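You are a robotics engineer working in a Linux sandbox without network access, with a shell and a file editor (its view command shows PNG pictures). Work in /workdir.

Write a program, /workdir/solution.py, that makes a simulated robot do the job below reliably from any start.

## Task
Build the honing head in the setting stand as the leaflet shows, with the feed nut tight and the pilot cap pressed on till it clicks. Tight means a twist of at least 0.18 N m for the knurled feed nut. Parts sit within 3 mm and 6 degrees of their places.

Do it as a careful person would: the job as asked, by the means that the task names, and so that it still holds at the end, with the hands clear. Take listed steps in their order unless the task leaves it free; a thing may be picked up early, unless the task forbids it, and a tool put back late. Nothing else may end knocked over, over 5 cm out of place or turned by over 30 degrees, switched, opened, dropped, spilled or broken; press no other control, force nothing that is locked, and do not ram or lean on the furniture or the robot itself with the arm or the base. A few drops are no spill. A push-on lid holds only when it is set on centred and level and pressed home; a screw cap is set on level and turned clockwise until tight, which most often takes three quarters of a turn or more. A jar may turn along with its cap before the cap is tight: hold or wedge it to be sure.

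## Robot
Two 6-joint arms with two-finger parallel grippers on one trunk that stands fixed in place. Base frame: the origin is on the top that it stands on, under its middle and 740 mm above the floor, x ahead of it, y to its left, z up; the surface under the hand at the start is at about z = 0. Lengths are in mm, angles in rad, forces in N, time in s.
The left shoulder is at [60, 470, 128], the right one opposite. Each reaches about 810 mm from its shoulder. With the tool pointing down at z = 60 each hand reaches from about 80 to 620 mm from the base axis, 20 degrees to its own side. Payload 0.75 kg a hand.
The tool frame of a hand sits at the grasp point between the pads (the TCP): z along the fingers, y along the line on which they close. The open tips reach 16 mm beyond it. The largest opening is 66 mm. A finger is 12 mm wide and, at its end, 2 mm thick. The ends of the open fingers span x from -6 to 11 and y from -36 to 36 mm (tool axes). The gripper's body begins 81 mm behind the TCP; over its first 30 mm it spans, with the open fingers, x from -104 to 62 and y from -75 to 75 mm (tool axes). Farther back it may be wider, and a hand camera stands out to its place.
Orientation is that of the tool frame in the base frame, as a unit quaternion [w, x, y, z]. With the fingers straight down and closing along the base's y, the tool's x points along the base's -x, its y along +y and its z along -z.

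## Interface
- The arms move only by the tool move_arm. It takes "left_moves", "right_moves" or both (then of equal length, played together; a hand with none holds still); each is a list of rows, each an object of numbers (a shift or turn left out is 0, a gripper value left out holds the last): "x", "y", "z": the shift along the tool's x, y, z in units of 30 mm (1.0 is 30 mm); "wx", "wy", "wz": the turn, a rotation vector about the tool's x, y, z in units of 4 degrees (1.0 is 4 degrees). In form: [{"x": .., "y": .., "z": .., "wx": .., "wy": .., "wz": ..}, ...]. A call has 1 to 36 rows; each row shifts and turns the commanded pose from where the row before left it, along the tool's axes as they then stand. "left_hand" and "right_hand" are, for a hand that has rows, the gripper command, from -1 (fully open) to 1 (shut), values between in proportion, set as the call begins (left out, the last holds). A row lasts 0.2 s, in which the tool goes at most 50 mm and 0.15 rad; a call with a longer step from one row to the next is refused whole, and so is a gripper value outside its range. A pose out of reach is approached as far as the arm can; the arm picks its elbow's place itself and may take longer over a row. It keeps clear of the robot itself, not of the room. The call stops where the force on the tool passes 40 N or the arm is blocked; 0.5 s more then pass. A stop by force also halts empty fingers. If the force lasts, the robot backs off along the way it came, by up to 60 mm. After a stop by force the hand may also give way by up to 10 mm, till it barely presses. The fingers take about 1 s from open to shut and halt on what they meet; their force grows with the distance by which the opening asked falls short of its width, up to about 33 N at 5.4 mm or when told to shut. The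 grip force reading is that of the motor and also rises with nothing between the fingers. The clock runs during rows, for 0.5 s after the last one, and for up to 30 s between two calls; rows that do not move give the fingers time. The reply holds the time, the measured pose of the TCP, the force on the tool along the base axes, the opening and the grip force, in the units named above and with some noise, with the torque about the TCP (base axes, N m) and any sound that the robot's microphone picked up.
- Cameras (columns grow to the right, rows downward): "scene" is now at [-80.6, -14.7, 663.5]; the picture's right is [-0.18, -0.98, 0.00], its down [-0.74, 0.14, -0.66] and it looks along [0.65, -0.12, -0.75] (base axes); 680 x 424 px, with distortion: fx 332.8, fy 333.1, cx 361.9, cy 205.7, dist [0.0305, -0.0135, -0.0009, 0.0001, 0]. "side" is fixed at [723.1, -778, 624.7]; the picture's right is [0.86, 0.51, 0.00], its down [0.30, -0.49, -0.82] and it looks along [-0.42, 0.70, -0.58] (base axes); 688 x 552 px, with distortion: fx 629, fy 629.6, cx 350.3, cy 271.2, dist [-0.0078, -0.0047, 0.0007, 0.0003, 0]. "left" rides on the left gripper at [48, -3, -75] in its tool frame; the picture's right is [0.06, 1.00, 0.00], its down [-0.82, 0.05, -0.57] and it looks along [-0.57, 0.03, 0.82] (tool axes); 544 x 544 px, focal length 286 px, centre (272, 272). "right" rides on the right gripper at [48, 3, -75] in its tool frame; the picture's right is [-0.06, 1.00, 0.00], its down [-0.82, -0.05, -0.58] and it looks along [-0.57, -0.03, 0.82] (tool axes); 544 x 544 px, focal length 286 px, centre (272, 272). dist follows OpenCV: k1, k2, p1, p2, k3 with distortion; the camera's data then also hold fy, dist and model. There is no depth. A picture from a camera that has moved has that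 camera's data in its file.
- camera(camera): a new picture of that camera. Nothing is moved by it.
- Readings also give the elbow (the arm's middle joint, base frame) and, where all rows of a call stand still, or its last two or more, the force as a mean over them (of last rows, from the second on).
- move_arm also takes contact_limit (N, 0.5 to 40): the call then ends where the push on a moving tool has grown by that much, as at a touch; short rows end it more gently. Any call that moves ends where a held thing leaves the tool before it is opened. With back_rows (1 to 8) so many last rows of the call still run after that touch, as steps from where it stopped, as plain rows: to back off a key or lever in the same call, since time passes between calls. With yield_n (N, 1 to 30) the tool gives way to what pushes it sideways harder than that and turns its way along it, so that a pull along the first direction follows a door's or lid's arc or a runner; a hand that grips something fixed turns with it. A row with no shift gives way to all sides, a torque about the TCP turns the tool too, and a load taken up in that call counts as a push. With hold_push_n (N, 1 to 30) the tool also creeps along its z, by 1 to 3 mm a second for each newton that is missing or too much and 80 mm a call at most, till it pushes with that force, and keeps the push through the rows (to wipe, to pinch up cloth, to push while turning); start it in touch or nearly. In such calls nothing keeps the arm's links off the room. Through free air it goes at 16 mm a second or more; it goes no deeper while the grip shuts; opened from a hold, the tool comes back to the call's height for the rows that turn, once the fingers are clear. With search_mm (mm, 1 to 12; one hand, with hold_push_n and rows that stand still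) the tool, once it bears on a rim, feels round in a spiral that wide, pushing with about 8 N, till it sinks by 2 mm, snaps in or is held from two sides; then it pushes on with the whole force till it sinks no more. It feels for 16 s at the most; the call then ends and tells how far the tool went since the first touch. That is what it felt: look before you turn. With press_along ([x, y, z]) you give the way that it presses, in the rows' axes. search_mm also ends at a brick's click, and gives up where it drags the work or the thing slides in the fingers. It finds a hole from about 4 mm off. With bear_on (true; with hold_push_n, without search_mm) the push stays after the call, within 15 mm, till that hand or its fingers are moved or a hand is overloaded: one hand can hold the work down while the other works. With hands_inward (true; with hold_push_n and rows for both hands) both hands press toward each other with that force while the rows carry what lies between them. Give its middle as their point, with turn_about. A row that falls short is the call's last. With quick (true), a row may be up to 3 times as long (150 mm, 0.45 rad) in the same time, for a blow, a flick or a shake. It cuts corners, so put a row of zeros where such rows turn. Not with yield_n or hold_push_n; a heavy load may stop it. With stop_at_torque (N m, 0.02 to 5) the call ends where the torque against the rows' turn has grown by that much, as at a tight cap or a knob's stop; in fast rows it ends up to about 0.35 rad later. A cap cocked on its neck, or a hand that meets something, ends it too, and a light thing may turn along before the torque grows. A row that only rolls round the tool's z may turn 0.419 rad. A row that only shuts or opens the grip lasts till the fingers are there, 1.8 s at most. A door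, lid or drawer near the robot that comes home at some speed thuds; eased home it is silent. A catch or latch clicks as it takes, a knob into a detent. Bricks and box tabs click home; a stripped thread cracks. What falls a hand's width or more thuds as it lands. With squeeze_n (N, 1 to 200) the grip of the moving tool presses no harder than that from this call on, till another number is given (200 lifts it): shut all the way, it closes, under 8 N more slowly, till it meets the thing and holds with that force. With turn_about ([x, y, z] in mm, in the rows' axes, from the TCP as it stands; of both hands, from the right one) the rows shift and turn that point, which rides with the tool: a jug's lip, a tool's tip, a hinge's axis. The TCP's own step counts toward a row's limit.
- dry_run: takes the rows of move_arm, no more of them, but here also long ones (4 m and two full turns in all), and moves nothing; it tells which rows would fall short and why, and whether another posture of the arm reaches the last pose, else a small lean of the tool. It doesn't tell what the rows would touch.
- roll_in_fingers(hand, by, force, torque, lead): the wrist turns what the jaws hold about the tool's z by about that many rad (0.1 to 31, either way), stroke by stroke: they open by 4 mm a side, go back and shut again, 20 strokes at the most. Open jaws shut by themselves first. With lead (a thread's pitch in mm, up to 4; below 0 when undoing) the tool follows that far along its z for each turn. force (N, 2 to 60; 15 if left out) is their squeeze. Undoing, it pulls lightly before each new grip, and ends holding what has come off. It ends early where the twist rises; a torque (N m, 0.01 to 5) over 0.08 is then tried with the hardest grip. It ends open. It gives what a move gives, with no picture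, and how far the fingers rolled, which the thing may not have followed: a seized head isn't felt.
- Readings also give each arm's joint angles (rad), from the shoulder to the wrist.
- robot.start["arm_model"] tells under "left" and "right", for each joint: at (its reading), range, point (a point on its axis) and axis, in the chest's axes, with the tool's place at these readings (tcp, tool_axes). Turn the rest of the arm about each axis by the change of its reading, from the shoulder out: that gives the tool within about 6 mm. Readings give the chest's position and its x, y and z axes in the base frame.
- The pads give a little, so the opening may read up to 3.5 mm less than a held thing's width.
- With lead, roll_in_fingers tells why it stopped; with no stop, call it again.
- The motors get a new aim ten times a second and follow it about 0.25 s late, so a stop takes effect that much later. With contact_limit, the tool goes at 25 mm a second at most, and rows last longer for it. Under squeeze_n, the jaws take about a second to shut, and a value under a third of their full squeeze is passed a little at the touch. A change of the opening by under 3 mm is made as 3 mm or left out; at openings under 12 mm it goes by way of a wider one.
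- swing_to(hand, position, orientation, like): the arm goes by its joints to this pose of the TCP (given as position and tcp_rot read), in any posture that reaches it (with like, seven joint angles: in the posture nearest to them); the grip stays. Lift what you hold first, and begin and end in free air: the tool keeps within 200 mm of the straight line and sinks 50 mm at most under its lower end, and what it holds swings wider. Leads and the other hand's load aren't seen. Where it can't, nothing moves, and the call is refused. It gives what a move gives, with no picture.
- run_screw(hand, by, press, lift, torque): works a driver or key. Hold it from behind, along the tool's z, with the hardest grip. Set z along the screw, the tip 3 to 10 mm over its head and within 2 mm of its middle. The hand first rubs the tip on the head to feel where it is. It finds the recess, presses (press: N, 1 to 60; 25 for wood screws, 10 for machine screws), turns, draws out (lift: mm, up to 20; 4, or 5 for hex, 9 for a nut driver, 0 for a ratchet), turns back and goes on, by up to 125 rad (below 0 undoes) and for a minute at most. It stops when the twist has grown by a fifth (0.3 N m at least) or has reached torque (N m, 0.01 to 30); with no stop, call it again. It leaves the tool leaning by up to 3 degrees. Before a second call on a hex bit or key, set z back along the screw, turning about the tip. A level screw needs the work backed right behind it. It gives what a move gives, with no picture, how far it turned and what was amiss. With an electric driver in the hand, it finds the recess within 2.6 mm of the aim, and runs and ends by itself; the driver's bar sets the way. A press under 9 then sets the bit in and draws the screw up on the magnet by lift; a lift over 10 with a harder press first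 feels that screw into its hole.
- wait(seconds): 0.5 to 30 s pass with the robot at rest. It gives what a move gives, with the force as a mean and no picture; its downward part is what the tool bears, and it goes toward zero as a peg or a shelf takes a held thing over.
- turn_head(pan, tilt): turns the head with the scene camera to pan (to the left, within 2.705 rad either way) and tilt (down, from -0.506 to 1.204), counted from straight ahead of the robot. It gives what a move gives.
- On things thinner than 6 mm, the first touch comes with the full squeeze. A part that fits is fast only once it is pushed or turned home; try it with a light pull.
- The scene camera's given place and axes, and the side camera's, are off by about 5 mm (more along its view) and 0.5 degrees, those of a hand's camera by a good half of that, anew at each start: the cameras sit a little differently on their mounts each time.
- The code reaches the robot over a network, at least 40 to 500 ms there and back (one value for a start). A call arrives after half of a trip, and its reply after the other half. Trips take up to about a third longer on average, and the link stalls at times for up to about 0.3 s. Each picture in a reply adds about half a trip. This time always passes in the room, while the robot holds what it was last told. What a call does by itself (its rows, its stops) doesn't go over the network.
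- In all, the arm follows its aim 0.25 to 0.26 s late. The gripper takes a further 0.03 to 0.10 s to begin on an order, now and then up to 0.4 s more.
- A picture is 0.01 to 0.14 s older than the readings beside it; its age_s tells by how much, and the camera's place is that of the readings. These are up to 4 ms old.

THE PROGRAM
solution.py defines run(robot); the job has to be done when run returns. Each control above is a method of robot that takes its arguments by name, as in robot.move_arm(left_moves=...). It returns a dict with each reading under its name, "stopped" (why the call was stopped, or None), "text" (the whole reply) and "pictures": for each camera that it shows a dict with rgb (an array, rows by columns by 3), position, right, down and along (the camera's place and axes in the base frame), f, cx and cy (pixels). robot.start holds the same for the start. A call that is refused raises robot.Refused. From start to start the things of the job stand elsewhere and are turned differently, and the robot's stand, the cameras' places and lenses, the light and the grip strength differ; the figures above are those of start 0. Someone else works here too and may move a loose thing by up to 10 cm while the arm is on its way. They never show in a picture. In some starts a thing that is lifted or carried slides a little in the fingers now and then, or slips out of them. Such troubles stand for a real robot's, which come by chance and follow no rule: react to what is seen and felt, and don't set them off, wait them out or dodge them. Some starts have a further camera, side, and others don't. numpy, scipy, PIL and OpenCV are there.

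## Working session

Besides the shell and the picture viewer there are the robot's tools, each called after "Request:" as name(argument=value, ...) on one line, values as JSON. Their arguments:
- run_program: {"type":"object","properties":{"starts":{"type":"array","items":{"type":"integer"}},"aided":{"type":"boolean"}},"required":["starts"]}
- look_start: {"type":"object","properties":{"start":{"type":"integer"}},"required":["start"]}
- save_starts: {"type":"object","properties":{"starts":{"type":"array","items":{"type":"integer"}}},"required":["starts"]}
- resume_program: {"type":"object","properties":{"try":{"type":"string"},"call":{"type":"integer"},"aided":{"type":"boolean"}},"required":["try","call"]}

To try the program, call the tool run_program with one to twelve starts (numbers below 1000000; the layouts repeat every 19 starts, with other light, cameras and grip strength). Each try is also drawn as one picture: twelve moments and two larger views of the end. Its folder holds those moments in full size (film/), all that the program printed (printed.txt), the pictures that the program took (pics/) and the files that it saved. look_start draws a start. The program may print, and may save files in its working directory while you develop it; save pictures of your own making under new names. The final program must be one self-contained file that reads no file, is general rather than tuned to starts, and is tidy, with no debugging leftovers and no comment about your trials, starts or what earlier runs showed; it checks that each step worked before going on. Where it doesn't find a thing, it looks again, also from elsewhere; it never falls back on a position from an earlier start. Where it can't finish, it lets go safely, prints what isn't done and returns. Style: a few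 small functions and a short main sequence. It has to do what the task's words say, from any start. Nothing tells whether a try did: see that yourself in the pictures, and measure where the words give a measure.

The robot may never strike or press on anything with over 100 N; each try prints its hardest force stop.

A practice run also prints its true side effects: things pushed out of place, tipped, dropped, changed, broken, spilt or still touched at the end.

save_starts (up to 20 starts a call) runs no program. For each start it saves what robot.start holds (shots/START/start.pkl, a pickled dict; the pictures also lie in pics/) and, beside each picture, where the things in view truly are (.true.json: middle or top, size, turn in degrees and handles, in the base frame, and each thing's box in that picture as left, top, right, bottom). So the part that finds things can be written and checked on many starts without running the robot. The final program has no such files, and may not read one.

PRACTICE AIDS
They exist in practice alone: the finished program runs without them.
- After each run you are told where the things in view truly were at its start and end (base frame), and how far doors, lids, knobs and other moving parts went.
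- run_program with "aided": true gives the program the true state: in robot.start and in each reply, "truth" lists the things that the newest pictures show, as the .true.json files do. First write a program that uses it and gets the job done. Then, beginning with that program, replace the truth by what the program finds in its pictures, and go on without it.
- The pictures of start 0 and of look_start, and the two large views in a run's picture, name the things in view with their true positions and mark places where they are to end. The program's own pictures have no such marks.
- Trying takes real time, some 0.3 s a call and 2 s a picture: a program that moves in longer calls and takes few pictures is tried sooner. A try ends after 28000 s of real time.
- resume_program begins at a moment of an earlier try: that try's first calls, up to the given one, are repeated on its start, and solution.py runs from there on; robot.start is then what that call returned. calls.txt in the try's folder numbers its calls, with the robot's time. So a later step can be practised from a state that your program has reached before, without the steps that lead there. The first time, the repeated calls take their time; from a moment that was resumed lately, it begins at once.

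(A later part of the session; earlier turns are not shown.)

```bash
cd /workdir; sed -n 1001,1440p solution.py
```

```text
    def route_is_clear(self, arm, waypoints, margin):
        """Whether the way keeps the margin; close to its ends it may be as tight as they are."""
        def gap(joints):
            return self.gap(arm, joints, arm.opening, hold=arm.hold)

        tips = np.array([forward(arm.side, joints)[:3, 3] for joints in waypoints])
        needed = np.minimum(gap(waypoints[0]) + 0.2 * norm(tips - tips[0]), gap(waypoints[-1]) + 0.2 * norm(tips - tips[-1]))
        return all(gap(waypoints[index]) >= min(margin, needed[index] - 1) for index in RANDOM.permutation(len(tips)))

    def route(self, arm, goal, margin):
        """Waypoints of a way to these joint readings that keeps the margin, or else half of it; None if there is none."""
        start = arm.goal
        detours = [[]] + [[start + a * UPWARD, goal + b * UPWARD]
                          for a, b in sorted(itertools.product((0, 0.15, 0.3, 0.5), repeat=2), key=sum)[1:]]
        detours += [[via + 0.3 * UPWARD + RANDOM.normal(0, 0.3, 6) for via in (start, goal)] for _ in range(60)]
        for least, vias in itertools.product((margin, margin / 2), detours):
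            corners = [start, *(np.clip(via, LOWEST, HIGHEST) for via in vias), goal]
            waypoints = np.vstack([start] + [arm.joint_steps(a, b) for a, b in zip(corners, corners[1:])])
            if self.route_is_clear(arm, waypoints, least):
                return [*waypoints[1:], goal]
        return None

    def travel(self, arm, goal, margin=22):
        """Takes the arm to these joint readings on a way that is clear, with the other arm parked."""
        for other in self.arms:
            if other is not arm and other.goal is not PARKED and goal is not PARKED:
                self.travel(other, PARKED)
        waypoints = goal is not None and self.route(arm, goal, margin)
        if not waypoints:
            raise Failed("no clear way for the %s arm" % arm.side)
        arm.follow(waypoints)

    def park(self):
        for arm in self.arms:
            if arm.goal is not PARKED:
                self.travel(arm, PARKED)
            if arm.adrift:
                arm.swing(PARKED)

    def look(self, arm, kinds=FIXTURES):
        """A view from the hand that also improves the calibration on these fixtures; what is seated on one goes along with it."""
        view = arm.look()
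        self.calibration.place(view, arm)
        if arm.hold:
            view.blockers.append(arm.hold.part.at(view.tool @ arm.hold.pose))
        riders = [(thing, inv(thing.base.pose) @ thing.pose) for thing in self.others() if thing.base]
        for fixture in sorted((self.things[kind] for kind in kinds), key=lambda each: view.scale_at(each.middle)):
            if view.scale_at(fixture.middle) > 0.7 and (len(kinds) == 1 or fixture.exact and view.shows(fixture.middle)):
                view.sighted = self.calibration.sight(arm, view, fixture, self.others(fixture))
                fixture.exact |= view.sighted
                for thing, seat in riders:
                    thing.pose = thing.base.pose @ seat
        view.balance(self.table, self.others())
        return view

    def viewpoints(self, arm, target, distances, margin=25):
        """Joint readings from which the hand's camera looks at the target."""
        options = itertools.product(np.arange(0, 360, 30) * DEG, np.array([-20, 0, 25, 45]) * DEG, distances)
        found = (arm.joints_for(shift(*target) @ pointing(azimuth, tilt) @ shift(10, 0, -distance), 0.1)
                 for azimuth, tilt, distance in options)
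        return [joints for joints in found if joints is not None and abs(joints[3]) < 1.2 and abs(joints[5]) < 2
                and self.gap(arm, joints, FULL_OPENING, within=margin) >= margin]

    def calibrate(self, arm, kinds):
        """Looks at these fixtures one after the other, each time in a posture unlike the earlier ones."""
        def merit(joints):
            novelty = min([norm((joints - old) * (2, 2, 2, 1.5, 1.5, 0.7)) for old in used] + [1.6])
            return (novelty - 0.25 * np.abs(joints - arm.joints).max() - 0.1 * abs(joints[5])
                    - norm(forward(arm.side, joints)[:3, 3] - self.things[kind].middle) / 200)

        used = []
        for kind in kinds:
            options = self.viewpoints(arm, self.things[kind].middle, (200, 240, 290))
            for _ in range(min(4, len(options))):
                used.append(max(options, key=merit))
                self.travel(arm, used[-1], 28)
                if self.look(arm, [kind]).sighted:
                    break
            else:
                if kind in ("stand", "rack") and options:
                    raise Failed("the %s hand cannot make out the %s" % (arm.side, kind))


# ---------------------------------------------------------------- choosing grasps

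TIP = np.array([3.0, 0, 16])
BACK_OFF = 45
FEET = {"cone": 54, "cup": 84, "spring": 104, "washer": 122, "nut": 134.5, "cap": 148}
NUT_SEAT, THREAD_PITCH = 128, 1.05
RELEASES = {"cone": 8, "cup": 4, "spring": 6, "washer": 3, "nut": 0, "cap": 1}


class Grasp:
    """The tool's pose in a part's frame, the part's width, the fingers' opening round it, and what is lost by choosing it."""

    def __init__(self, point, azimuth, tilt, depth, width, cost, roll=0):
        self.tool = shift(*point) @ pointing(azimuth * DEG, tilt * DEG) @ spin(roll * DEG) @ shift(*(0, 0, depth) - TIP)
        self.point, self.azimuth, self.cost = point, azimuth, cost
        self.width, self.opening = width, min(width + 14, FULL_OPENING)

    def narrowed(self):
        """The same grasp with the fingers opened less, for a tight place."""
        grasp = copy.copy(self)
        grasp.opening, grasp.cost = self.width + 7, self.cost + 4
        return grasp


def upright_grasps(height, depth, width, step=15, cost=0):
    """Grasps across the axis at this height, with the finger tips `depth` beyond it; for tight places also a little off it."""
    return [Grasp(apply(spin(azimuth * DEG), (-np.copysign(back, tilt), 0, height)), azimuth, tilt, depth, width,
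                  cost + abs(tilt) / 25 + (tilt < 0) + 0.6 * back)
            for azimuth in range(0, 360, step) for tilt in (0, 12, 25, 40, 55, -15, -30, -45) for back in (0, 3.5)]


def lying_grasps(point, room, width, azimuths=range(0, 360, 15)):
    """Grasps for a part that lies, with the hand either way round and the finger tips at most `room` below the point."""
    depths = {tilt: min((room - 5 * abs(np.cos(tilt * DEG))) / np.sin(tilt * DEG), 8) for tilt in (42, 52, 62, 74, 90, 110, 130)}
    return [Grasp(point, azimuth + turn, -tilt if turn else tilt, depth, width, 2 + tilt / 45 + turn / 180)
            for azimuth in azimuths for tilt, depth in depths.items() for turn in (0, 180)]


def endwise_grasps(length):
    """Grasps on both ends, to move a part that lies too close to something to be taken by its sides."""
    return [Grasp((0, 0, length / 2), azimuth, 90, 4, length, 8, roll) for azimuth in range(0, 360, 15) for roll in (90, -90)]


def stone_grasps():
    grasps = lying_grasps((2.2, 0, 43), 3.8, 7, [180]) + lying_grasps((0, 0, 40), 3.2, 11.45, [104, 256])
    grasps += lying_grasps((-4.3, 0, 53), 6, 11.8, [0])
    for tilt in (45, 38, 52, 30, 20, 0, -30, -45, 62):
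        cost = abs(tilt - 45) / 30
        grasps += [Grasp((-4.3, 0, 56), azimuth, tilt, 6, 11.8, cost) for azimuth in (0, 180)]
        grasps += [Grasp((-2.83, 0, 57.5 + abs(tilt) / 60), azimuth, tilt, 2, 5.9, cost + 1) for azimuth in (90, 270)]
    return grasps


GRASPS = {"body": upright_grasps(75, 7, 42, 90) + lying_grasps((0, 0, 64), 18, 42),
          "stone": stone_grasps(),
          "cone": upright_grasps(39, 6, 16.8) + upright_grasps(45, 5, 16.8, cost=1) + lying_grasps((0, 0, 41), 6.2, 16.8)
          + lying_grasps((0, 0, 24), 6.2, 16.8) + endwise_grasps(50),
          "cup": upright_grasps(9, 5, 45) + lying_grasps((0, 0, 8), 6.5, 45),
          "spring": upright_grasps(10, 5, 16) + lying_grasps((0, 0, 10), 6, 16) + endwise_grasps(17),
          "washer": upright_grasps(3, 6.5, 26) + upright_grasps(4, 2.8, 26, cost=1),
          "nut": upright_grasps(8, 4.5, 32) + lying_grasps((0, 0, 7), 6.5, 32),
          "cap": upright_grasps(8, 4.5, 18) + lying_grasps((0, 0, 8), 6.5, 18) + endwise_grasps(18)}


class Job:
    """The seats on an anchor that a part may go to, and the heights over them where it hovers, enters and is let go."""

    def __init__(self, anchor, seats, hover, entry, release):
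        self.anchor, self.seats, self.hover, self.entry, self.release = anchor, seats, hover, entry, release
        self.heights = np.linspace(hover, release, 5)

    def only(self, seats):
        return Job(self.anchor, seats, self.hover, self.entry, self.release)

    def still_free(self, cell, part):
        """The job without the seats in which another part of this kind sits."""
        taken = [inv(self.anchor.pose) @ thing.pose for thing in cell.others(part) if thing.kind == part.kind and thing.base]
        return self.only([seat for seat in self.seats if all(norm((seat - pose)[:3, 3]) > 6 for pose in taken)])


def job_for(cell, part):
    """Where the part belongs in the head."""
    stand, body, cone = (cell.things[kind] for kind in ("stand", "body", "cone"))
    if part.kind == "body":
        return Job(stand, [shift(z=16) @ turn for turn in turns(90)], 55, 26, 0)
    if part.kind == "stone":
        return Job(body, [turn @ shift(17.6, 0, 32.5) for turn in turns(90)], 95, 53.5, 12).still_free(cell, part)
    foot = FEET[part.kind]
    axis, entry = ((inv(body.pose) @ cone.pose)[:2, 3], 12) if part.kind == "cup" else ((0, 0), 156 - foot)
    return Job(body, [shift(*axis, foot) @ turn for turn in turns(15)], 181 - foot, entry, RELEASES[part.kind])


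def pockets_for(cell, part):
    """The rack's free pockets, if the part is a stone."""
    seats = [shift(0, y, POCKET_FLOOR) @ turn for y in POCKETS for turn in turns(90) if part.kind == "stone"]
    return Job(cell.things["rack"], seats, 45, 20, 1).still_free(cell, part)


def stopovers(cell, part, most, release=-1.5):
    """Jobs that set the part down on its way: in a pocket, or standing or lying on one of the nearest free spots of the table."""
    pockets, room = pockets_for(cell, part), 55 + 0.6 * part.shape.middle[2]
    yield from (pockets.only([seat]) for seat in pockets.seats)
    spots = [spot for spot in grid(range(150, 451, 50), range(-400, 401, 50), [0])
             if all(thing.gap([spot + (0, 0, 5)], within=room) >= room for thing in cell.others(part))]
    ways = [turns(15)] * (part.kind != "stone")
    ways += [[resting(part.kind, yaw, 90, *rest) for rest in LYING[part.kind]] for yaw in range(0, 360, 30) if part.kind in LYING]
    for spot in sorted(spots, key=lambda spot: norm(spot - part.middle) + norm(spot - cell.things["stand"].middle) / 2)[:most:2]:
        yield from (Job(cell.things["robot"], [shift(*spot) @ pose for pose in poses], 40, 10, release) for poses in ways)


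def rate(cell, arm, stages, part, ceiling, slack=0):
    """The cost of taking these (tool pose, opening) stages; infinite if one is out of reach or touches something."""
    postures = []
    for tool, _ in stages:
        postures.append(arm.joints_for(tool, 0.03 - 0.03 * slack))
        if postures[-1] is None or np.abs(postures[-1] - postures[-2:][0]).max() > 1.2:
            return np.inf
    cost, gap = max(map(arm.strain, postures)), 12
    for joints, (_, opening) in zip(postures, stages):
        if cost + 6 / gap - 0.5 >= ceiling:
            return np.inf
        gap = min(gap, cell.gap(arm, joints, opening, [part], within=gap) + slack)
        if gap < 0.4:
            return np.inf
    return cost + 6 / gap - 0.5


def pick_cost(cell, arm, part, grasp, ceiling=np.inf):
    tool = part.pose @ grasp.tool
    if tool[2, 2] > -0.3 or abs(tool[2, 1]) > 0.65:
        return np.inf
    cost = grasp.cost + 6 * abs(tool[2, 1]) + 3 * max(tool[2, 2] + 0.55, 0) + cell.whim()
    stages = [(tool @ shift(z=-back), grasp.opening) for back in (0, 15, 30, BACK_OFF)] + [(shift(z=50) @ tool, grasp.width)]
    cost += rate(cell, arm, stages, part, ceiling - cost, slack=cell.retrying) if cost < ceiling else 0
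    if cost < ceiling and cell.things["robot"].gap([tool[:3, 3]], within=75) < 75:
        cost += 12 * arm.hindrance(tool, grasp.opening)
    return cost if cost < ceiling else np.inf


def best_seat(cell, arm, part, grasp_tool, width, job, slack=0):
    """The cost of the cheapest of the job's seats for a part that is held like this, and that seat.

    A hand that is nearly level cannot see where it sets the part, so it is planned for only on the bare table.
    """
    best = (np.inf, None)
    for seat in (seat for seat in job.seats if slack or job.anchor.kind == "robot" or (seat @ grasp_tool)[2, 2] < -0.4):
        tools = [shift(z=height) @ job.anchor.pose @ seat @ grasp_tool for height in job.heights]
        stages = [(tool, width) for tool in tools] + [(tools[-1] @ shift(z=-back), width + 5) for back in (0, 15, BACK_OFF)]
        best = min(best, (rate(cell, arm, stages, part, best[0], slack), seat), key=first)
    return best


def best_grasp(cell, part, job):
    """The cost, the arm and the grasp that serve best both to pick the part up and to take it to a seat."""
    best, seat_costs = (np.inf, None, None), {}
    grasps = GRASPS[part.kind] + [grasp.narrowed() for grasp in GRASPS[part.kind] if not part.base]
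    for grasp, arm in itertools.product(sorted(grasps, key=lambda each: each.cost), cell.arms):
        cost = pick_cost(cell, arm, part, grasp, best[0])
        if cost < best[0]:
            alike = (arm, grasp.azimuth % SYMMETRY[part.kind], *grasp.tool[2].round(3))
            if alike not in seat_costs:
                seat_costs[alike] = best_seat(cell, arm, part, grasp.tool, grasp.width, job)[0]
            best = min(best, (cost + seat_costs[alike], arm, grasp), key=first)
    return best


def relay(cell, part, job):
    """The stopover that serves best for a part that cannot be taken straight to its seat."""
    def cost(stop):
        there, pose = best_grasp(cell, part, stop)[0], part.pose
        if there < np.inf:
            part.pose = stop.anchor.pose @ stop.seats[0]
            onward = best_grasp(cell, part, job)[0]
            there += onward if onward < np.inf else best_grasp(cell, part, pockets_for(cell, part))[0] + 30
            part.pose = pose
        return there + 10 * (stop.anchor.kind != "rack")

    best = (np.inf, None)
    for stop in stopovers(cell, part, 5):
        if best[0] > 10 + 8 * (part.kind != "stone") or stop.anchor.kind == "rack":
            best = min(best, (cost(stop), stop), key=first)
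    if best[1] is None:
        raise Failed("no grasp fits it")
    return best[1]


def upturned(part):
    return part.at(part.pose @ frame((0, 0, 2 * part.shape.middle[2]), (np.pi, 0, 0)))


def choose_top(cell, part, last):
    """Decides which of a lying part's two like ends is its top: the one by which it is handled better.

    A nut that still lies as it was laid keeps its top.
    """
    def cost(pose):
        part.pose = pose
        if part.kind == "nut" and abs(last[2, 2]) < 0.3:
            return -pose[:3, 2] @ last[:3, 2]
        straight, by_pocket = (best_grasp(cell, part, job(cell, part))[0] for job in (job_for, pockets_for))
        return min(straight, by_pocket + 30, 100) - pose[2, 2]

    part.pose = min(part.pose, upturned(part).pose, key=cost)


def next_move(cell, parts, job):
    """The part to move next and its job; stones are shared out so that as many slots as can be are in direct reach."""
    shares = [job.only([seat]) for seat in job.seats] if parts[0].kind == "stone" else [job]
    costs = np.array([[min(best_grasp(cell, part, share)[0], 100) for share in shares] for part in parts])
    row, column = min(zip(*linear_sum_assignment(costs)), key=lambda pair: costs[pair])
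    return parts[row], shares[column] if costs[row, column] < 100 else relay(cell, parts[row], job)


# ---------------------------------------------------------------- spotting things by their colours

HUES = {"stand": (180, 25, 0.1), "spring": (121, 25, 0.15), "washer": (-73, 8, 0.15), "cone": (-56, 9, 0.15),
        "cap": (-33, 11, 0.35), "stone": (-27, 15, 0.1)}


def ramp(values, low, high):
    return np.clip((values - low) / (high - low), 0, 1)


def likeness(view, kind):
    """How much each pixel has the colour of things of this kind (0 to 1)."""
    red, green, blue = cv2.split(view.tones)
    tint = red - green + 0.03 + 1j * (blue - green - 0.06)
    if kind in HUES:
        hue, width, least = HUES[kind]
        off_hue = np.angle(tint * np.exp(-1j * hue * DEG)) / (width * DEG)
        return np.exp(-0.5 * off_hue ** 2) * ramp(np.abs(tint), least, 2 * least)
    shade = ramp(green, -0.6, -1.1) if kind == "cup" else np.minimum(ramp(blue - red, 0.04, 0.17) + ramp(green, -0.2, -0.6), 1)
    return shade * ramp(np.abs(tint), 0.35, 0.2)


def evidence_for(view, kind, others):
    """The likeness on the table, apart from what the other things explain."""
    explained = view.silhouette([thing for thing in others + view.blockers if kind not in HUES or thing.kind not in FIXTURES])
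    return np.float32(likeness(view, kind) * (view.on_table > cv2.dilate(explained, np.ones((1 if kind in HUES else 3,) * 2))))


def on_skin(view, thing, solid, evidence, others):
    """The evidence at those points on one of the thing's solids that the camera sees."""
    skin = thing.shape.skins[solid]
    pixels = np.round(view.project(skin[thing.in_sight(skin, view.pose[:3, 3], others + view.blockers)], thing.pose)).astype(int)
    columns, rows = pixels[((pixels >= 0) & (pixels < view.size)).all(1)].T
    return evidence[rows, columns]


def contrast(view, thing, evidence, within, edges=1.5):
    """The best score for the evidence and the edges that the thing gets when slid by up to `within` mm, and the slid thing."""
    scale = view.scale_at(thing.middle)
    if not view.shows(thing.middle, 0):
        return 0, thing
    corners, reach, rim = view.project(thing.shape.corners, thing.pose), min(round(within * scale), MARGIN), round(1 + 4 * scale)
    corner = np.floor(corners.min(0)) - rim
    size = np.clip(corners.max(0) + rim + 2 - corner, 1, 700).astype(int)
    inside = view.silhouette([thing], corner, size).astype(np.float32)
    ring = cv2.dilate(inside, np.ones((2 * rim + 1,) * 2)) - inside
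    window = cv2.warpAffine(evidence, np.c_[np.eye(2), reach - corner], size + 2 * reach)
    scores = cv2.matchTemplate(window, inside / max(inside.sum(), 1) - ring / max(ring.sum(), 1), cv2.TM_CCORR)
    points, normals = view.visible(thing, [])
    if len(points) > 12:
        step = len(points) // 100 + 1
        scores += edges * view.votes(view.project(points[::step], thing.pose), normals[::step], reach)
    _, score, _, offset = cv2.minMaxLoc(scores)
    middle = view.point_at(view.project(thing.middle) + offset - reach, thing.middle[2])
    return score, thing.at(shift(*middle - thing.middle) @ thing.pose)


def set_at(view, pixel, thing):
    """The thing, slid sideways to where its middle is seen at the pixel."""
    return thing.at(shift(*view.point_at(pixel, thing.middle[2]) - thing.middle) @ thing.pose)


def spot(view, kind, evidence, count=9):
    """Where on the table things of this kind may be, as (score, thing), the likeliest first."""
    width = np.prod(np.ptp(SHAPES[kind].corners, axis=0)[:2]) ** 0.5 / 3
    blur = width * view.scale_at(view.point_at(view.centre, 0))
    blobs = cv2.GaussianBlur(evidence, (0, 0), blur) - cv2.GaussianBlur(evidence, (0, 0), 2.5 * blur)
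    peaks = np.argwhere((blobs > 0.02) & (blobs == cv2.dilate(blobs, np.ones((int(3 * blur) | 1,) * 2))))[:, ::-1]
    things = [Thing(kind, pose) for pose in upright_poses(kind) + lying_poses(kind)[:24]]
    found = [max((contrast(view, set_at(view, pixel, thing), evidence, 2 * width + 5) for thing in things), key=first)
             for pixel in sorted(peaks, key=lambda pixel: -blobs[pixel[1], pixel[0]])[:count]]
    return sorted(found, key=first, reverse=True)


# ---------------------------------------------------------------- measuring how a part rests

LEAST_SCORE = {"body": 0.3, "stone": 0.35, "cone": 0.28, "cup": 0.3, "spring": 0.2, "washer": 0.28, "nut": 0.22, "cap": 0.3}
CONVINCING = 0.7


def colour_match(sights, others, seated):
    """How well the colours suit these (view, thing, evidence) sights.

    A loose grey thing has to stand out from the table. A stone's carrier is dark and has not the abrasive's colour.
    """
    def share(solid, images, unseen):
        return np.concatenate([unseen] + [on_skin(view, thing, solid, image, others)
                                          for (view, thing, _), image in zip(sights, images)]).mean()

    kind = sights[0][1].kind
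    if not seated and kind not in HUES:
        return np.mean([contrast(*sight, 0, 0)[0] for sight in sights])
    coloured = [likeness(view, kind) if seated else evidence for view, _, evidence in sights]
    if kind != "stone":
        return share(0, coloured, [0.4] * 4)
    dark = [ramp(view.tones[..., 1], -0.4, -0.85) * (1 - likeness(view, "stand")) for view, _, _ in sights]
    return min(share(0, coloured, [0.4] * 4), share(1, dark, [0.6] * 8)) - share(1, coloured, [0] * 4)


class Stance:
    """A guess at how a part rests, with its doubt (sideways, height, tilt, yaw, roll) and a handicap for rarer ways."""

    def __init__(self, thing, doubt, handicap=0.0, job=None, seat=None):
        self.thing, self.cov, self.handicap, self.job, self.seat = thing, doubt_about(thing, *doubt), handicap, job, seat

    def fit(self, views, evidences, others):
        """Fits the guess to one view after the other and rates it. A nut that has slid over its thread is upside down."""
        thing, cov, fits, sights = self.thing, self.cov, [], []
        for view, evidence in zip(views, evidences):
            doubt = doubt_in(view, thing.pose)
            fit = locate(view, thing, cov + doubt, others, samples=8)
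            fits.append(fit)
            sights.append((view, thing.at(fit.pose), evidence))
            gain = cov @ np.linalg.inv(cov + doubt)
            thing = thing.at(thing.pose @ twist(gain @ untwist(inv(thing.pose) @ fit.pose)))
            cov = cov - gain @ (cov + doubt - np.linalg.inv(np.linalg.inv(cov + doubt) + fit.info)) @ gain.T
        edges = sum(fit.score * fit.count for fit in fits) / (10 + sum(fit.count for fit in fits))
        colour = colour_match(sights, others, self.job)
        self.thing, self.score = thing, edges + 0.3 * colour - self.handicap
        if not self.job:
            self.score -= 0.04 * np.clip(abs(rest_gap(thing, others)) - 1, 0, 6)
        elif thing.kind == "nut" and thing.pose[2, 3] < self.seat[2, 3] - 3.5:
            self.thing = upturned(thing)
        self.seen = edges > LEAST_SCORE[thing.kind] and colour > 0.22 and (self.job or gap_to(others, [thing.middle]) > -4.5)
        return self

    @property
    def seated(self):
        lean = 10 if self.job and self.job.anchor.kind == "rack" else 6
        return self.job and self.thing.pose[2, 3] < self.seat[2, 3] + 3 and self.thing.pose[2, 2] > np.cos(lean * DEG)


def doubt_about(thing, sideways, height, tilt, yaw, roll):
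    """The covariance of a thing's pose from doubts about its middle, in mm and degrees."""
    cov = carry_over(spread(sideways, sideways, height, tilt, tilt, yaw), shift(*-thing.middle) @ thing.pose)
    return cov + spread(0, 0, 0, 0, 0, 0 if thing.kind in ROUND else roll)


def gap_to(things, points):
    """The least distance of the points from those of the things that have been measured; below 0 inside one."""
    return min((thing.gap(points) for thing in things if thing.exact), default=30)
```

```bash
cd /workdir; sed -n 1441,1925p solution.py
```

```text
def rest_gap(thing, others):
    """How far the thing floats over everything else, or sinks into it."""
    points = apply(thing.pose, thing.shape.points)
    return min(points[:, 2].min(), gap_to(others, points))


def tops_near(cell, point, reach):
    """The heights of the table and of the fixtures' flat tops near the point."""
    solids = [(hull, np.ptp(hull, axis=0), apply(inv(cell.things[kind].pose), point) - hull.mean(0))
              for kind in FIXTURES for hull in SHAPES[kind].hulls]
    return {0} | {hull[:, 2].max() for hull, size, offset in solids
                  if size[:2].min() > 14 and (np.abs(offset) - size / 2)[:2].max() < reach}


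def seat_stances(part, job, seats):
    """The part sitting in one of these seats of the job, stuck on its way down to it or, the nut, slid beyond it."""
    beyond = [NUT_SEAT - FEET["nut"]] * (part.kind == "nut")
    for seat in (job.anchor.pose @ seat for seat in seats):
        play, lean = (1.1, 3) if job.anchor.kind == "rack" else (0.7, 1.5 if part.kind == "stone" else 0.05)
        yield Stance(part.at(seat), (play, 0.3, lean, 0.01, 2.5), 0, job, seat)
        for height in [*np.arange(7, job.entry, 12), *beyond]:
            yield Stance(part.at(shift(z=height) @ seat), (1.5, 4, 8 if part.kind in ROUND else 2, 0.01, 2.5), 0.07, job, seat)


def free_stances(cell, part, views, evidences):
    """The part standing, lying or leaning near where it is thought to be: the likeliest guesses for each in turn.

    An upturned cup gets an allowance for its faint inner edges.
    """
    tops, pixel = tops_near(cell, part.middle, 25 + part.shape.middle[2] / 2), views[0].project(part.middle)
    for poses, doubt, handicap in ((upright_poses, (2.5, 0.2, 0.05, 0.01, 6), 0), (lying_poses, (3, 0.2, 0.5, 7, 6), 0.04),
                                   (leaning_poses, (4, 4, 9, 9, 12), 0.08))[:2 + (len(tops) > 1)]:
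        guesses = (set_at(views[0], pixel, part.at(shift(z=top) @ pose)) for top in tops for pose in poses(part.kind))
        slid = [contrast(views[0], guess, evidences[0], 32) for guess in guesses]
        slid.sort(key=lambda each: each[0] + contrast(views[1], each[1], evidences[1], 5)[0], reverse=True)
        yield [Stance(thing, doubt, handicap - 0.05 * (thing.pose[2, 2] < -0.5)) for _, thing in slid[:4]]


def measure(cell, part, views, seated, freely=True, least=0.38):
    """Takes over the stance that suits the views best: one of the seated ones, or a free one. Tells whether any does."""
    others, fitted = cell.others(part), []
    evidences = [evidence_for(view, part.kind, others) for view in views]
    for stances in itertools.chain([seated], free_stances(cell, part, views, evidences) if freely else []):
        fitted += [stance for stance in stances if stance.fit(views, evidences, others).seen and stance.score > least]
        if any(stance.score > CONVINCING for stance in fitted):
            break
    if fitted:
        best = max(fitted, key=lambda stance: stance.score)
        part.pose, part.exact = best.thing.pose, True
        part.base = (best.job.anchor.base or best.job.anchor) if best.seated else None
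    return bool(fitted)


def seen_share(thing, eye, others):
    """About how much of what the thing can show of its colour is seen from the eye."""
    return len(thing.in_sight(thing.shape.skins[0][:60], eye, others)) / 25


def look_at(cell, thing, earlier=(), distance=95):
    """A view of the thing from above, from a direction unlike those of the earlier views."""
    def cost(option):
        arm, joints = option
        eye = (forward(arm.side, joints + arm.offsets) @ arm.mount)[:3, 3]
        rays = np.array([eye] + [view.pose[:3, 3] for view in earlier]) - thing.middle
        ray, *old_rays = rays / norm(rays)[:, None]
        effort = arm.strain(joints) + 0.3 * np.abs(joints - arm.joints).max() + norm(thing.middle - shoulder(arm.side)) / 600
        return (effort + norm(eye - thing.middle) / 150 + 6 * sum(max(0.55 - norm(ray - old), 0) for old in old_rays)
                + 2 * abs(ray[2] - 0.85) - 4 * min(seen_share(thing, eye, cell.others(thing)), 0.8) + cell.whim())

    distances = distance + 0.75 * thing.shape.middle[2] + np.array([0, 40, 90])
    options = [(arm, joints) for arm in cell.arms for joints in cell.viewpoints(arm, thing.middle, distances)]
    for arm, joints in sorted(options, key=cost)[:5]:
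        if cell.route(arm, joints, 28):
            cell.travel(arm, joints, 28)
            return cell.look(arm)
    return None


def seats_near(cell, part):
    """The part's stances in the seats near which it is thought to be."""
    return [stance for job in (job_for(cell, part), pockets_for(cell, part))
            for stance in seat_stances(part, job, job.seats[:None if part.kind == "stone" else 1])
            if norm((stance.thing.middle - part.middle)[:2]) < 30]


def examine(cell, part):
    """Measures from two sides how and where the part and its loose neighbours rest. Tells whether it is there."""
    views = [look_at(cell, part)]
    views.append(views[0] and look_at(cell, part, views))
    if not all(views):
        return False
    for thing in cell.others(part):
        if thing.kind in LOOSE and not thing.exact and norm((thing.middle - part.middle)[:2]) < 125:
            measure(cell, thing, views, [], least=0.55)
    return measure(cell, part, views, seats_near(cell, part))


# ---------------------------------------------------------------- searching the table

HEAD_TURNS = ((-0.1, 0.97), (-0.5, 1.15), (0.3, 1.1))
NOWHERE = shift(z=5000)
LOOSE = ("cap", "spring", "cone", "washer", "cup", "body", "nut")


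def head_view(cell, pan, tilt):
    """A picture from the head's camera with the arms out of the way, set right by the stand once that is known."""
    cell.park()
    cell.robot.turn_head(pan=pan, tilt=tilt)
    picture = cell.robot.camera(camera="scene")["pictures"]["scene"]
    view, stand = View(picture), cell.things.get("stand")
    if stand and stand.exact:
        fit = locate(view, stand, 2 * doubt_in(view, stand.pose), cell.others(stand))
        if fit.score > 0.3:
            view.pose = stand.pose @ inv(fit.pose) @ view.pose
    view.balance(cell.table, cell.others())
    return view


def find_fixtures(cell, view):
    """Starts the list of things anew with the leaflet, the fixtures and the stones in the rack's pockets."""
    things = cell.things = {"robot": cell.things["robot"]}
    guesses = [shift(*place) for place in grid(range(400, 721, 80), range(-300, 301, 150), [0])]
    fit = locate(view, Thing("leaflet", guesses[0]), spread(35, 70, 1, 0.3, 0.3, 7), cell.others(), guesses, samples=6)
    if fit.score < 0.3:
        raise Failed("the leaflet is not in sight")
    things["leaflet"] = Thing("leaflet", level(fit.pose))
    for kind in FIXTURES:
        found = spot(view, kind, evidence_for(view, kind, cell.others()))
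        if not found:
            raise Failed("the %s is not in sight" % kind)
        thing = found[0][1]
        things[kind] = thing.at(level(locate(view, thing, spread(4, 4, 0.1, 0.1, 0.1, 5), cell.others()).pose))
        view.balance(cell.table, cell.others())
        for y in POCKETS if kind == "rack" else ():
            stone = things["stone %d" % y] = Thing("stone", things[kind].pose @ shift(0, y, POCKET_FLOOR) @ spin(np.pi))
            stone.base = things[kind]
    things.update({kind: Thing(kind, NOWHERE) for kind in LOOSE})


def survey(cell, view):
    """Notes where the view shows the loose things, unless it agrees with what is known."""
    leaflet = cell.things["leaflet"]
    fit = locate(view, leaflet, spread(30, 30, 1, 0.3, 0.3, 5), cell.others(leaflet))
    if fit.score > 0.4:
        leaflet.pose = level(fit.pose)
    for part in cell.others():
        loose, others = part.kind in LEAST_SCORE and not part.base, cell.others(part)
        if part.pose is NOWHERE or loose and seen_share(part, view.pose[:3, 3], others) > 0.6:
            evidence = evidence_for(view, part.kind, others)
            for score, thing in spot(view, part.kind, evidence)[:1]:
                elsewhere = norm(thing.middle - part.middle) > 25 * part.exact
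                if elsewhere and score > max(contrast(view, part, evidence, 8)[0] + 0.2, 0.5):
                    part.pose, part.exact = thing.pose, False


def overviews(cell, near):
    """Views of the table from the head, then of one patch after the other from a hand, the nearest first."""
    for turn in HEAD_TURNS:
        yield head_view(cell, *turn)
    for patch in sorted(grid((90, 270, 450), range(-480, 400, 170), [0]), key=lambda patch: norm(patch - near)):
        yield look_at(cell, Thing("cup", shift(*patch)), distance=190)


def leads(cell, part):
    """Poses at which the part may be: where the head now sees it, where it was last, then whatever looks like it."""
    last = part.at(part.pose)
    if last.pose is NOWHERE or not seats_near(cell, part):
        survey(cell, head_view(cell, *HEAD_TURNS[0]))
    spotted = (thing for view in filter(None, overviews(cell, last.middle))
               for score, thing in spot(view, part.kind, evidence_for(view, part.kind, cell.others(part)))[:3] if score > 0.55)
    tried = [part.at(NOWHERE)]
    for thing in itertools.chain([part.at(part.pose), last], spotted):
        if all(norm(thing.middle - old.middle) > 25 for old in tried):
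            tried.append(thing)
            yield thing.pose


def find(cell, part):
    """Looks for the part until a hand's camera has measured it. The hands stay high while the tall body may be anywhere."""
    cell.floor, last = 160 * (part.kind == "body"), part.pose
    for pose in leads(cell, part):
        part.pose, part.exact = pose, False
        if examine(cell, part):
            cell.floor = 0
            if part.kind in TWO_ENDED and abs(part.pose[2, 2]) < 0.7:
                choose_top(cell, part, last)
            return
        part.base = None
    part.pose = NOWHERE
    raise Failed("it is nowhere to be seen")


# ---------------------------------------------------------------- handling parts

SNUG = spread(0.8, 0.5, 0.8, 0.7, 0.9, 0.7)
SLIPPED = spread(3, 0.5, 3, 0.7, 6, 0.7)
SLIDES = (0, -5, 5, -10, 12, 20)
BODY_PLAY = spread(0.4, 0.4, 0.2, 0.15, 0.15, 1.5)
NUDGES = ((0, 0), (0, 0), (1, 0), (-1, 0), (0, 1), (0, -1), (0, 0))


class Hold:
    """A part in the fingers: its pose in the tool as gripped and as last measured, and the opening it was gripped at."""

    def __init__(self, arm, part, grasp):
        """The pads centre the part, and turn a stone until its faces lie flat on them."""
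        askew = ((grasp.azimuth + 45) % 90 - 45) * DEG * (part.kind == "stone")
        pose = inv(arm.pose) @ part.pose @ spin(askew)
        self.gripped = self.pose = shift(y=-apply(pose, grasp.point)[1]) @ pose
        self.part, self.width = part, arm.opening
        self.roll_doubt = spread(0, 0, 0, 0, 0, 2.5 * (part.kind == "body" and part.pose[2, 2] < 0.9))


def check_hold(cell, arm, view):
    """Measures where the held part sits in the fingers; it may have slid, a long one by a good way."""
    hold, others = arm.hold, cell.others()
    if abs(arm.opening - hold.width) > 3:
        raise Failed("it has left the fingers")
    view.blockers.pop()
    part, start = hold.part, view.tool @ hold.gripped
    snug, loose = (carry_over(doubt, shift(*-TIP) @ hold.gripped) + hold.roll_doubt for doubt in (SNUG, SLIPPED))
    slides = SLIDES if part.shape.middle[2] > 20 else [0]
    fits = [locate(view, part.at(start), snug, others, samples=6)]
    fits += [locate(view, part.at(start @ shift(z=slide)), loose, others) for slide in slides]
    best = max(fits, key=lambda fit: agreement(view, part.at(fit.pose), loose, others) + 0.1 * (fit is fits[0]))
    if best.score > LEAST_SCORE[part.kind]:
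        hold.pose = inv(view.tool) @ best.pose
        if best is not fits[0]:
            hold.gripped = hold.pose
    view.blockers.append(part.at(view.tool @ hold.pose))


def confirm(cell, arm, part, grasp):
    """Measures the part once more from where the hand is about to take it."""
    view, others = cell.look(arm), cell.others(part)
    tilt = 1.5 if part.base or part.pose[2, 2] < 0.999 else 0.1
    fit = locate(view, part, doubt_about(part, 2, 0.7, tilt, tilt, 2) + doubt_in(view, part.pose), others)
    colour = colour_match([(view, part.at(fit.pose), evidence_for(view, part.kind, others))], others, part.base)
    if fit.score < LEAST_SCORE[part.kind] or colour < 0.15 or norm(apply(fit.pose - part.pose, grasp.point)) > 7:
        part.exact, part.base = False, None
        raise Failed("it is not where it was seen")
    part.pose = fit.pose


def close_on(arm, tool, grasp):
    """Shuts the fingers at this tool pose; if they meet a wider place on the part, again a little higher."""
    for rise in (0, 1.5, 3):
        arm.glide(shift(z=rise) @ tool, TIP, 7, 1.0)
        arm.grip(0)
        if arm.opening < grasp.width + 1.5:
            break
        arm.grip(grasp.opening)
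    if abs(arm.opening + 1 - grasp.width) > 2.5:
        raise Failed("the fingers did not close on it")


def pick(cell, arm, part, grasp):
    """Takes the part and lifts it clear."""
    arm.grip(grasp.opening)
    cell.travel(arm, arm.joints_for(part.pose @ grasp.tool @ shift(z=-BACK_OFF)))
    confirm(cell, arm, part, grasp)
    part.base, part.exact = None, False
    tool = shift(z=cell.whim() - cell.whim()) @ part.pose @ grasp.tool
    arm.glide(tool @ shift(z=-24), TIP, 12)
    arm.glide(tool @ shift(z=-13), TIP, 10, 1.3)
    close_on(arm, tool, grasp)
    arm.hold = Hold(arm, part, grasp)
    arm.line(shift(z=12) @ arm.pose, 6)
    arm.line(shift(z=40) @ arm.target, 14)
    check_hold(cell, arm, cell.look(arm, ()))
    rise_clear(cell, arm)


def observe(cell, arm, job):
    """Measures the held part and the job's anchor in one picture. Returns the anchor's pose."""
    anchor = job.anchor
    view = cell.look(arm, FIXTURES if anchor.kind == "robot" else [(anchor.base or anchor).kind])
    check_hold(cell, arm, view)
    if anchor.kind == "body" and (arm.hold.part.kind == "stone" or not view.sighted):
        fit = locate(view, anchor, BODY_PLAY + doubt_in(view, anchor.pose), cell.others(anchor))
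        if fit.score > 0.35 and fit.count > 100:
            anchor.pose = anchor.pose @ spin(untwist(inv(anchor.pose) @ fit.pose)[5])
            return fit.pose
    return anchor.pose


def lower(arm, seat, job):
    """Lets the held part down towards the seat step by step. Tells whether it got to where it is let go.

    A part that has met something keeps the hand behind its command or pushes it aside.
    """
    def height():
        return (arm.pose @ arm.hold.pose)[2, 3] - seat[2, 3]

    goal, lags = job.entry + 7, [0]
    while height() > job.release + 1 and lags[-1] < 7.5 and min(lags[-3:]) < 5.2:
        if height() > job.entry - 3:
            goal -= 4
            arm.glide(shift(z=goal) @ seat @ inv(arm.hold.pose), arm.hold.pose[:3, 3], 4)
        else:
            goal -= np.clip(height() - job.release - 1, 3, 9)
            arm.line(shift(z=goal) @ seat @ inv(arm.hold.pose), 3)
        lags.append(height() - goal)
    return height() < max(job.release, 0) + 3.5 and norm((arm.pose @ arm.hold.pose - seat)[:2, 3]) < 4.5


def insert(cell, arm, job):
    """Carries the held part over the best of the job's seats and lets it down. Returns that seat."""
    hold = arm.hold
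    seat = best_seat(cell, arm, hold.part, inv(hold.pose), hold.width, job, slack=1.5)[1]
    if seat is None:
        raise Failed("it cannot be set in as it is held")
    cell.travel(arm, arm.joints_for(shift(z=job.hover) @ job.anchor.pose @ seat @ inv(hold.pose), -0.03))
    for nudge in NUDGES:
        for height, tolerance in ((job.entry + 15, np.inf), (job.entry + 7, 0.7)):
            place = shift(*nudge) @ observe(cell, arm, job) @ seat
            arm.glide(shift(z=height) @ place @ inv(hold.pose), hold.pose[:3, 3], 8, tolerance)
        if lower(arm, place, job):
            return seat
        arm.line(shift(z=job.entry + 20) @ place @ inv(hold.pose), 8)
    arm.mishaps.append(arm.joints)
    raise Failed("it does not go in")


def rise_clear(cell, arm):
    """Lifts the hand straight up until there is room round it."""
    rise = 0
    while (rise < 130 and cell.gap(arm, arm.joints_for(shift(z=rise) @ arm.target, -1), arm.opening, hold=arm.hold) < 15
           and arm.joints_for(shift(z=rise + 10) @ arm.target, -0.03) is not None):
        rise += 10
    if rise:
        arm.line(shift(z=rise) @ arm.target, 15)


def set_down(cell, arm, job):
    """Sets the held part in one of the job's seats, draws the hand back and checks that the part sits there."""
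    seat = insert(cell, arm, job)
    part, width, arm.hold = arm.hold.part, arm.hold.width, None
    part.pose = job.anchor.pose @ seat
    arm.line(arm.pose)
    arm.grip(width + (6 if part.kind == "stone" else 10))
    arm.line(arm.target @ shift(z=-BACK_OFF), 12)
    rise_clear(cell, arm)
    if job.anchor.kind != "robot":
        views = [cell.look(arm, [(job.anchor.base or job.anchor).kind])]
        measure(cell, part, views, list(seat_stances(part, job, [seat])), freely=False)
        part.exact = bool(part.base)


def free_hands(cell):
    """After a mishap: notes what has fallen, sets down what is still held and lifts the hands clear."""
    for arm in cell.arms:
        if arm.hold:
            part = arm.hold.part
            arm.grip(0)
            part.pose = level(shift(*apply(arm.pose @ arm.hold.pose, part.shape.middle)))
            if abs(arm.opening - arm.hold.width) > 3:
                arm.hold = None
        if not arm.hold and arm.opening < FULL_OPENING - 3:
            arm.grip(arm.opening + 10)
        rise_clear(cell, arm)
        if arm.hold:
            for stop in (stop for release in (-1.5, 2, 7) for stop in stopovers(cell, part, 16, release)):
                if best_seat(cell, arm, part, inv(arm.hold.pose), arm.hold.width, stop, slack=1.5)[0] < 9 - 3 * cell.whim():
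                    return set_down(cell, arm, stop)
            raise Failed("there is no place to set it down")


def install(cell, kind):
    """Takes a part of this kind a step nearer to its place in the head. Tells whether it is there."""
    stand = cell.things["stand"]
    parts = [thing for thing in cell.others() if thing.kind == kind and thing.base is not stand]
    for stray in [part for part in parts if not part.base][:1]:
        find(cell, stray)
        if stray.base is stand:
            return True
        parts = [stray]
    part, job = next_move(cell, parts, job_for(cell, parts[0]))
    if not part.exact:
        find(cell, part)
    cost, arm, grasp = best_grasp(cell, part, job)
    if cost < np.inf:
        pick(cell, arm, part, grasp)
        set_down(cell, arm, job)
    return part.base is stand


# ---------------------------------------------------------------- working from above

def hand_over_head(cell, part, height, opening):
    """Brings the better hand, pointing straight down, until its finger tips are 12 mm over this height on the part."""
    def cost(option):
        arm, tool = option
        stages = [(tool @ spin(angle) @ shift(z=-back), opening) for back, angle in ((0, 0), (0, 1), (25, 1), (50, 0))]
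        return rate(cell, arm, stages, part, np.inf, 3) + cell.whim()

    axis = part.pose @ shift(z=height + TIP[2])
    arm, tool = min(((arm, axis @ turn @ pointing(0, 0)) for arm in cell.arms for turn in turns(15)), key=cost)
    arm.grip(opening)
    cell.travel(arm, arm.joints_for(tool @ shift(z=-50)))
    cell.look(arm, ["stand"])
    arm.glide(shift(*apply(part.pose, (0, 0, height + TIP[2] + 12)) - tool[:3, 3]) @ tool, TIP, 12)
    return arm


def aim_tips(arm, point, aside, step, tolerance):
    """Shifts the hand until this point lies between its finger tips, `aside` from the tool's axis."""
    tips = (aside, 0, TIP[2])
    arm.glide(shift(*point - apply(arm.target, tips)) @ arm.target, tips, step, tolerance)


def take_nut(arm, nut, last_joint, height, aside):
    """Turns the last joint to this angle and shuts the finger tips on the nut at this height."""
    arm.roll(last_joint - joint_signs(arm.side)[5] * arm.goal[5])
    aim_tips(arm, apply(nut.pose, (0, 0, height)), aside, 6, 0.8)
    arm.grip(0)
    if abs(arm.opening - 31) > 2.5:
        raise Failed("the fingers did not close on the nut")


def leave_nut(arm):
    arm.grip(46)
    arm.line(shift(z=10) @ arm.target)


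def run_nut_down(arm, nut, body):
    """Gives the nut one stroke of the wrist. Tells whether its twist rose."""
    take_nut(arm, nut, -2.6, 6.5, 1)
    arm.line(shift(z=-2) @ arm.target)
    start, stopped = arm.joints[5], arm.roll(5.2, stop_at_torque=0.16)
    sunk = joint_signs(arm.side)[5] * (arm.joints[5] - start) * THREAD_PITCH / (2 * np.pi)
    nut.pose = body.pose @ shift(z=max((inv(body.pose) @ nut.pose)[2, 3] - sunk, NUT_SEAT))
    leave_nut(arm)
    return stopped


def twist_nut_hard(arm, nut):
    """Twists the nut as hard as the fingers can. Tells whether it bore the twist that makes it tight."""
    take_nut(arm, nut, 0, 4, 3)
    resisted = arm.roll(0.4, 0.05, stop_at_torque=0.19)
    arm.roll(0.25, 0.08)
    leave_nut(arm)
    return resisted


def tighten(cell):
    """Screws the nut down until it is tight; short of the thread's end it has to be so twice running.

    A nut that never resists has not caught its thread and is set in anew.
    """
    body, nut = cell.things["body"], cell.things["nut"]
    if not nut.base and not install(cell, "nut"):
        return False
    arm, twists = hand_over_head(cell, nut, 4, 46), []
    for _ in range(14):
        if run_nut_down(arm, nut, body):
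            twists.append(any(twist_nut_hard(arm, nut) for _ in range(3)))
            if twists[-2:] == [True, True] or twists[-1] and (inv(body.pose) @ nut.pose)[2, 3] < NUT_SEAT + 1:
                nut.pose = body.pose @ shift(z=NUT_SEAT)
                arm.line(shift(z=35) @ arm.target, 12)
                return True
    if not twists:
        nut.base = None
    raise Failed("the nut does not get tight")


def press_cap(cell):
    """Pushes the cap down with the finger tips until it clicks."""
    cap = cell.things["cap"]
    if not any("snap" in arm.heard for arm in cell.arms):
        arm = hand_over_head(cell, cap, 18, 3)
        aim_tips(arm, apply(cap.pose, (0, 0, 23)), 4, 6, 0.7)
        start = arm.target
        while "snap" not in arm.heard and arm.push < 30 and (start - arm.target)[2, 3] < 50 and (start - arm.pose)[2, 3] < 13:
            arm.line(shift(z=-3) @ arm.target)
        arm.line(shift(z=35) @ start, 8)
        if "snap" not in arm.heard:
            raise Failed("it has not clicked")
    return True


# ---------------------------------------------------------------- the job

def prepare(cell):
    """Finds everything on the table and calibrates the hands' cameras and the arms."""
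```

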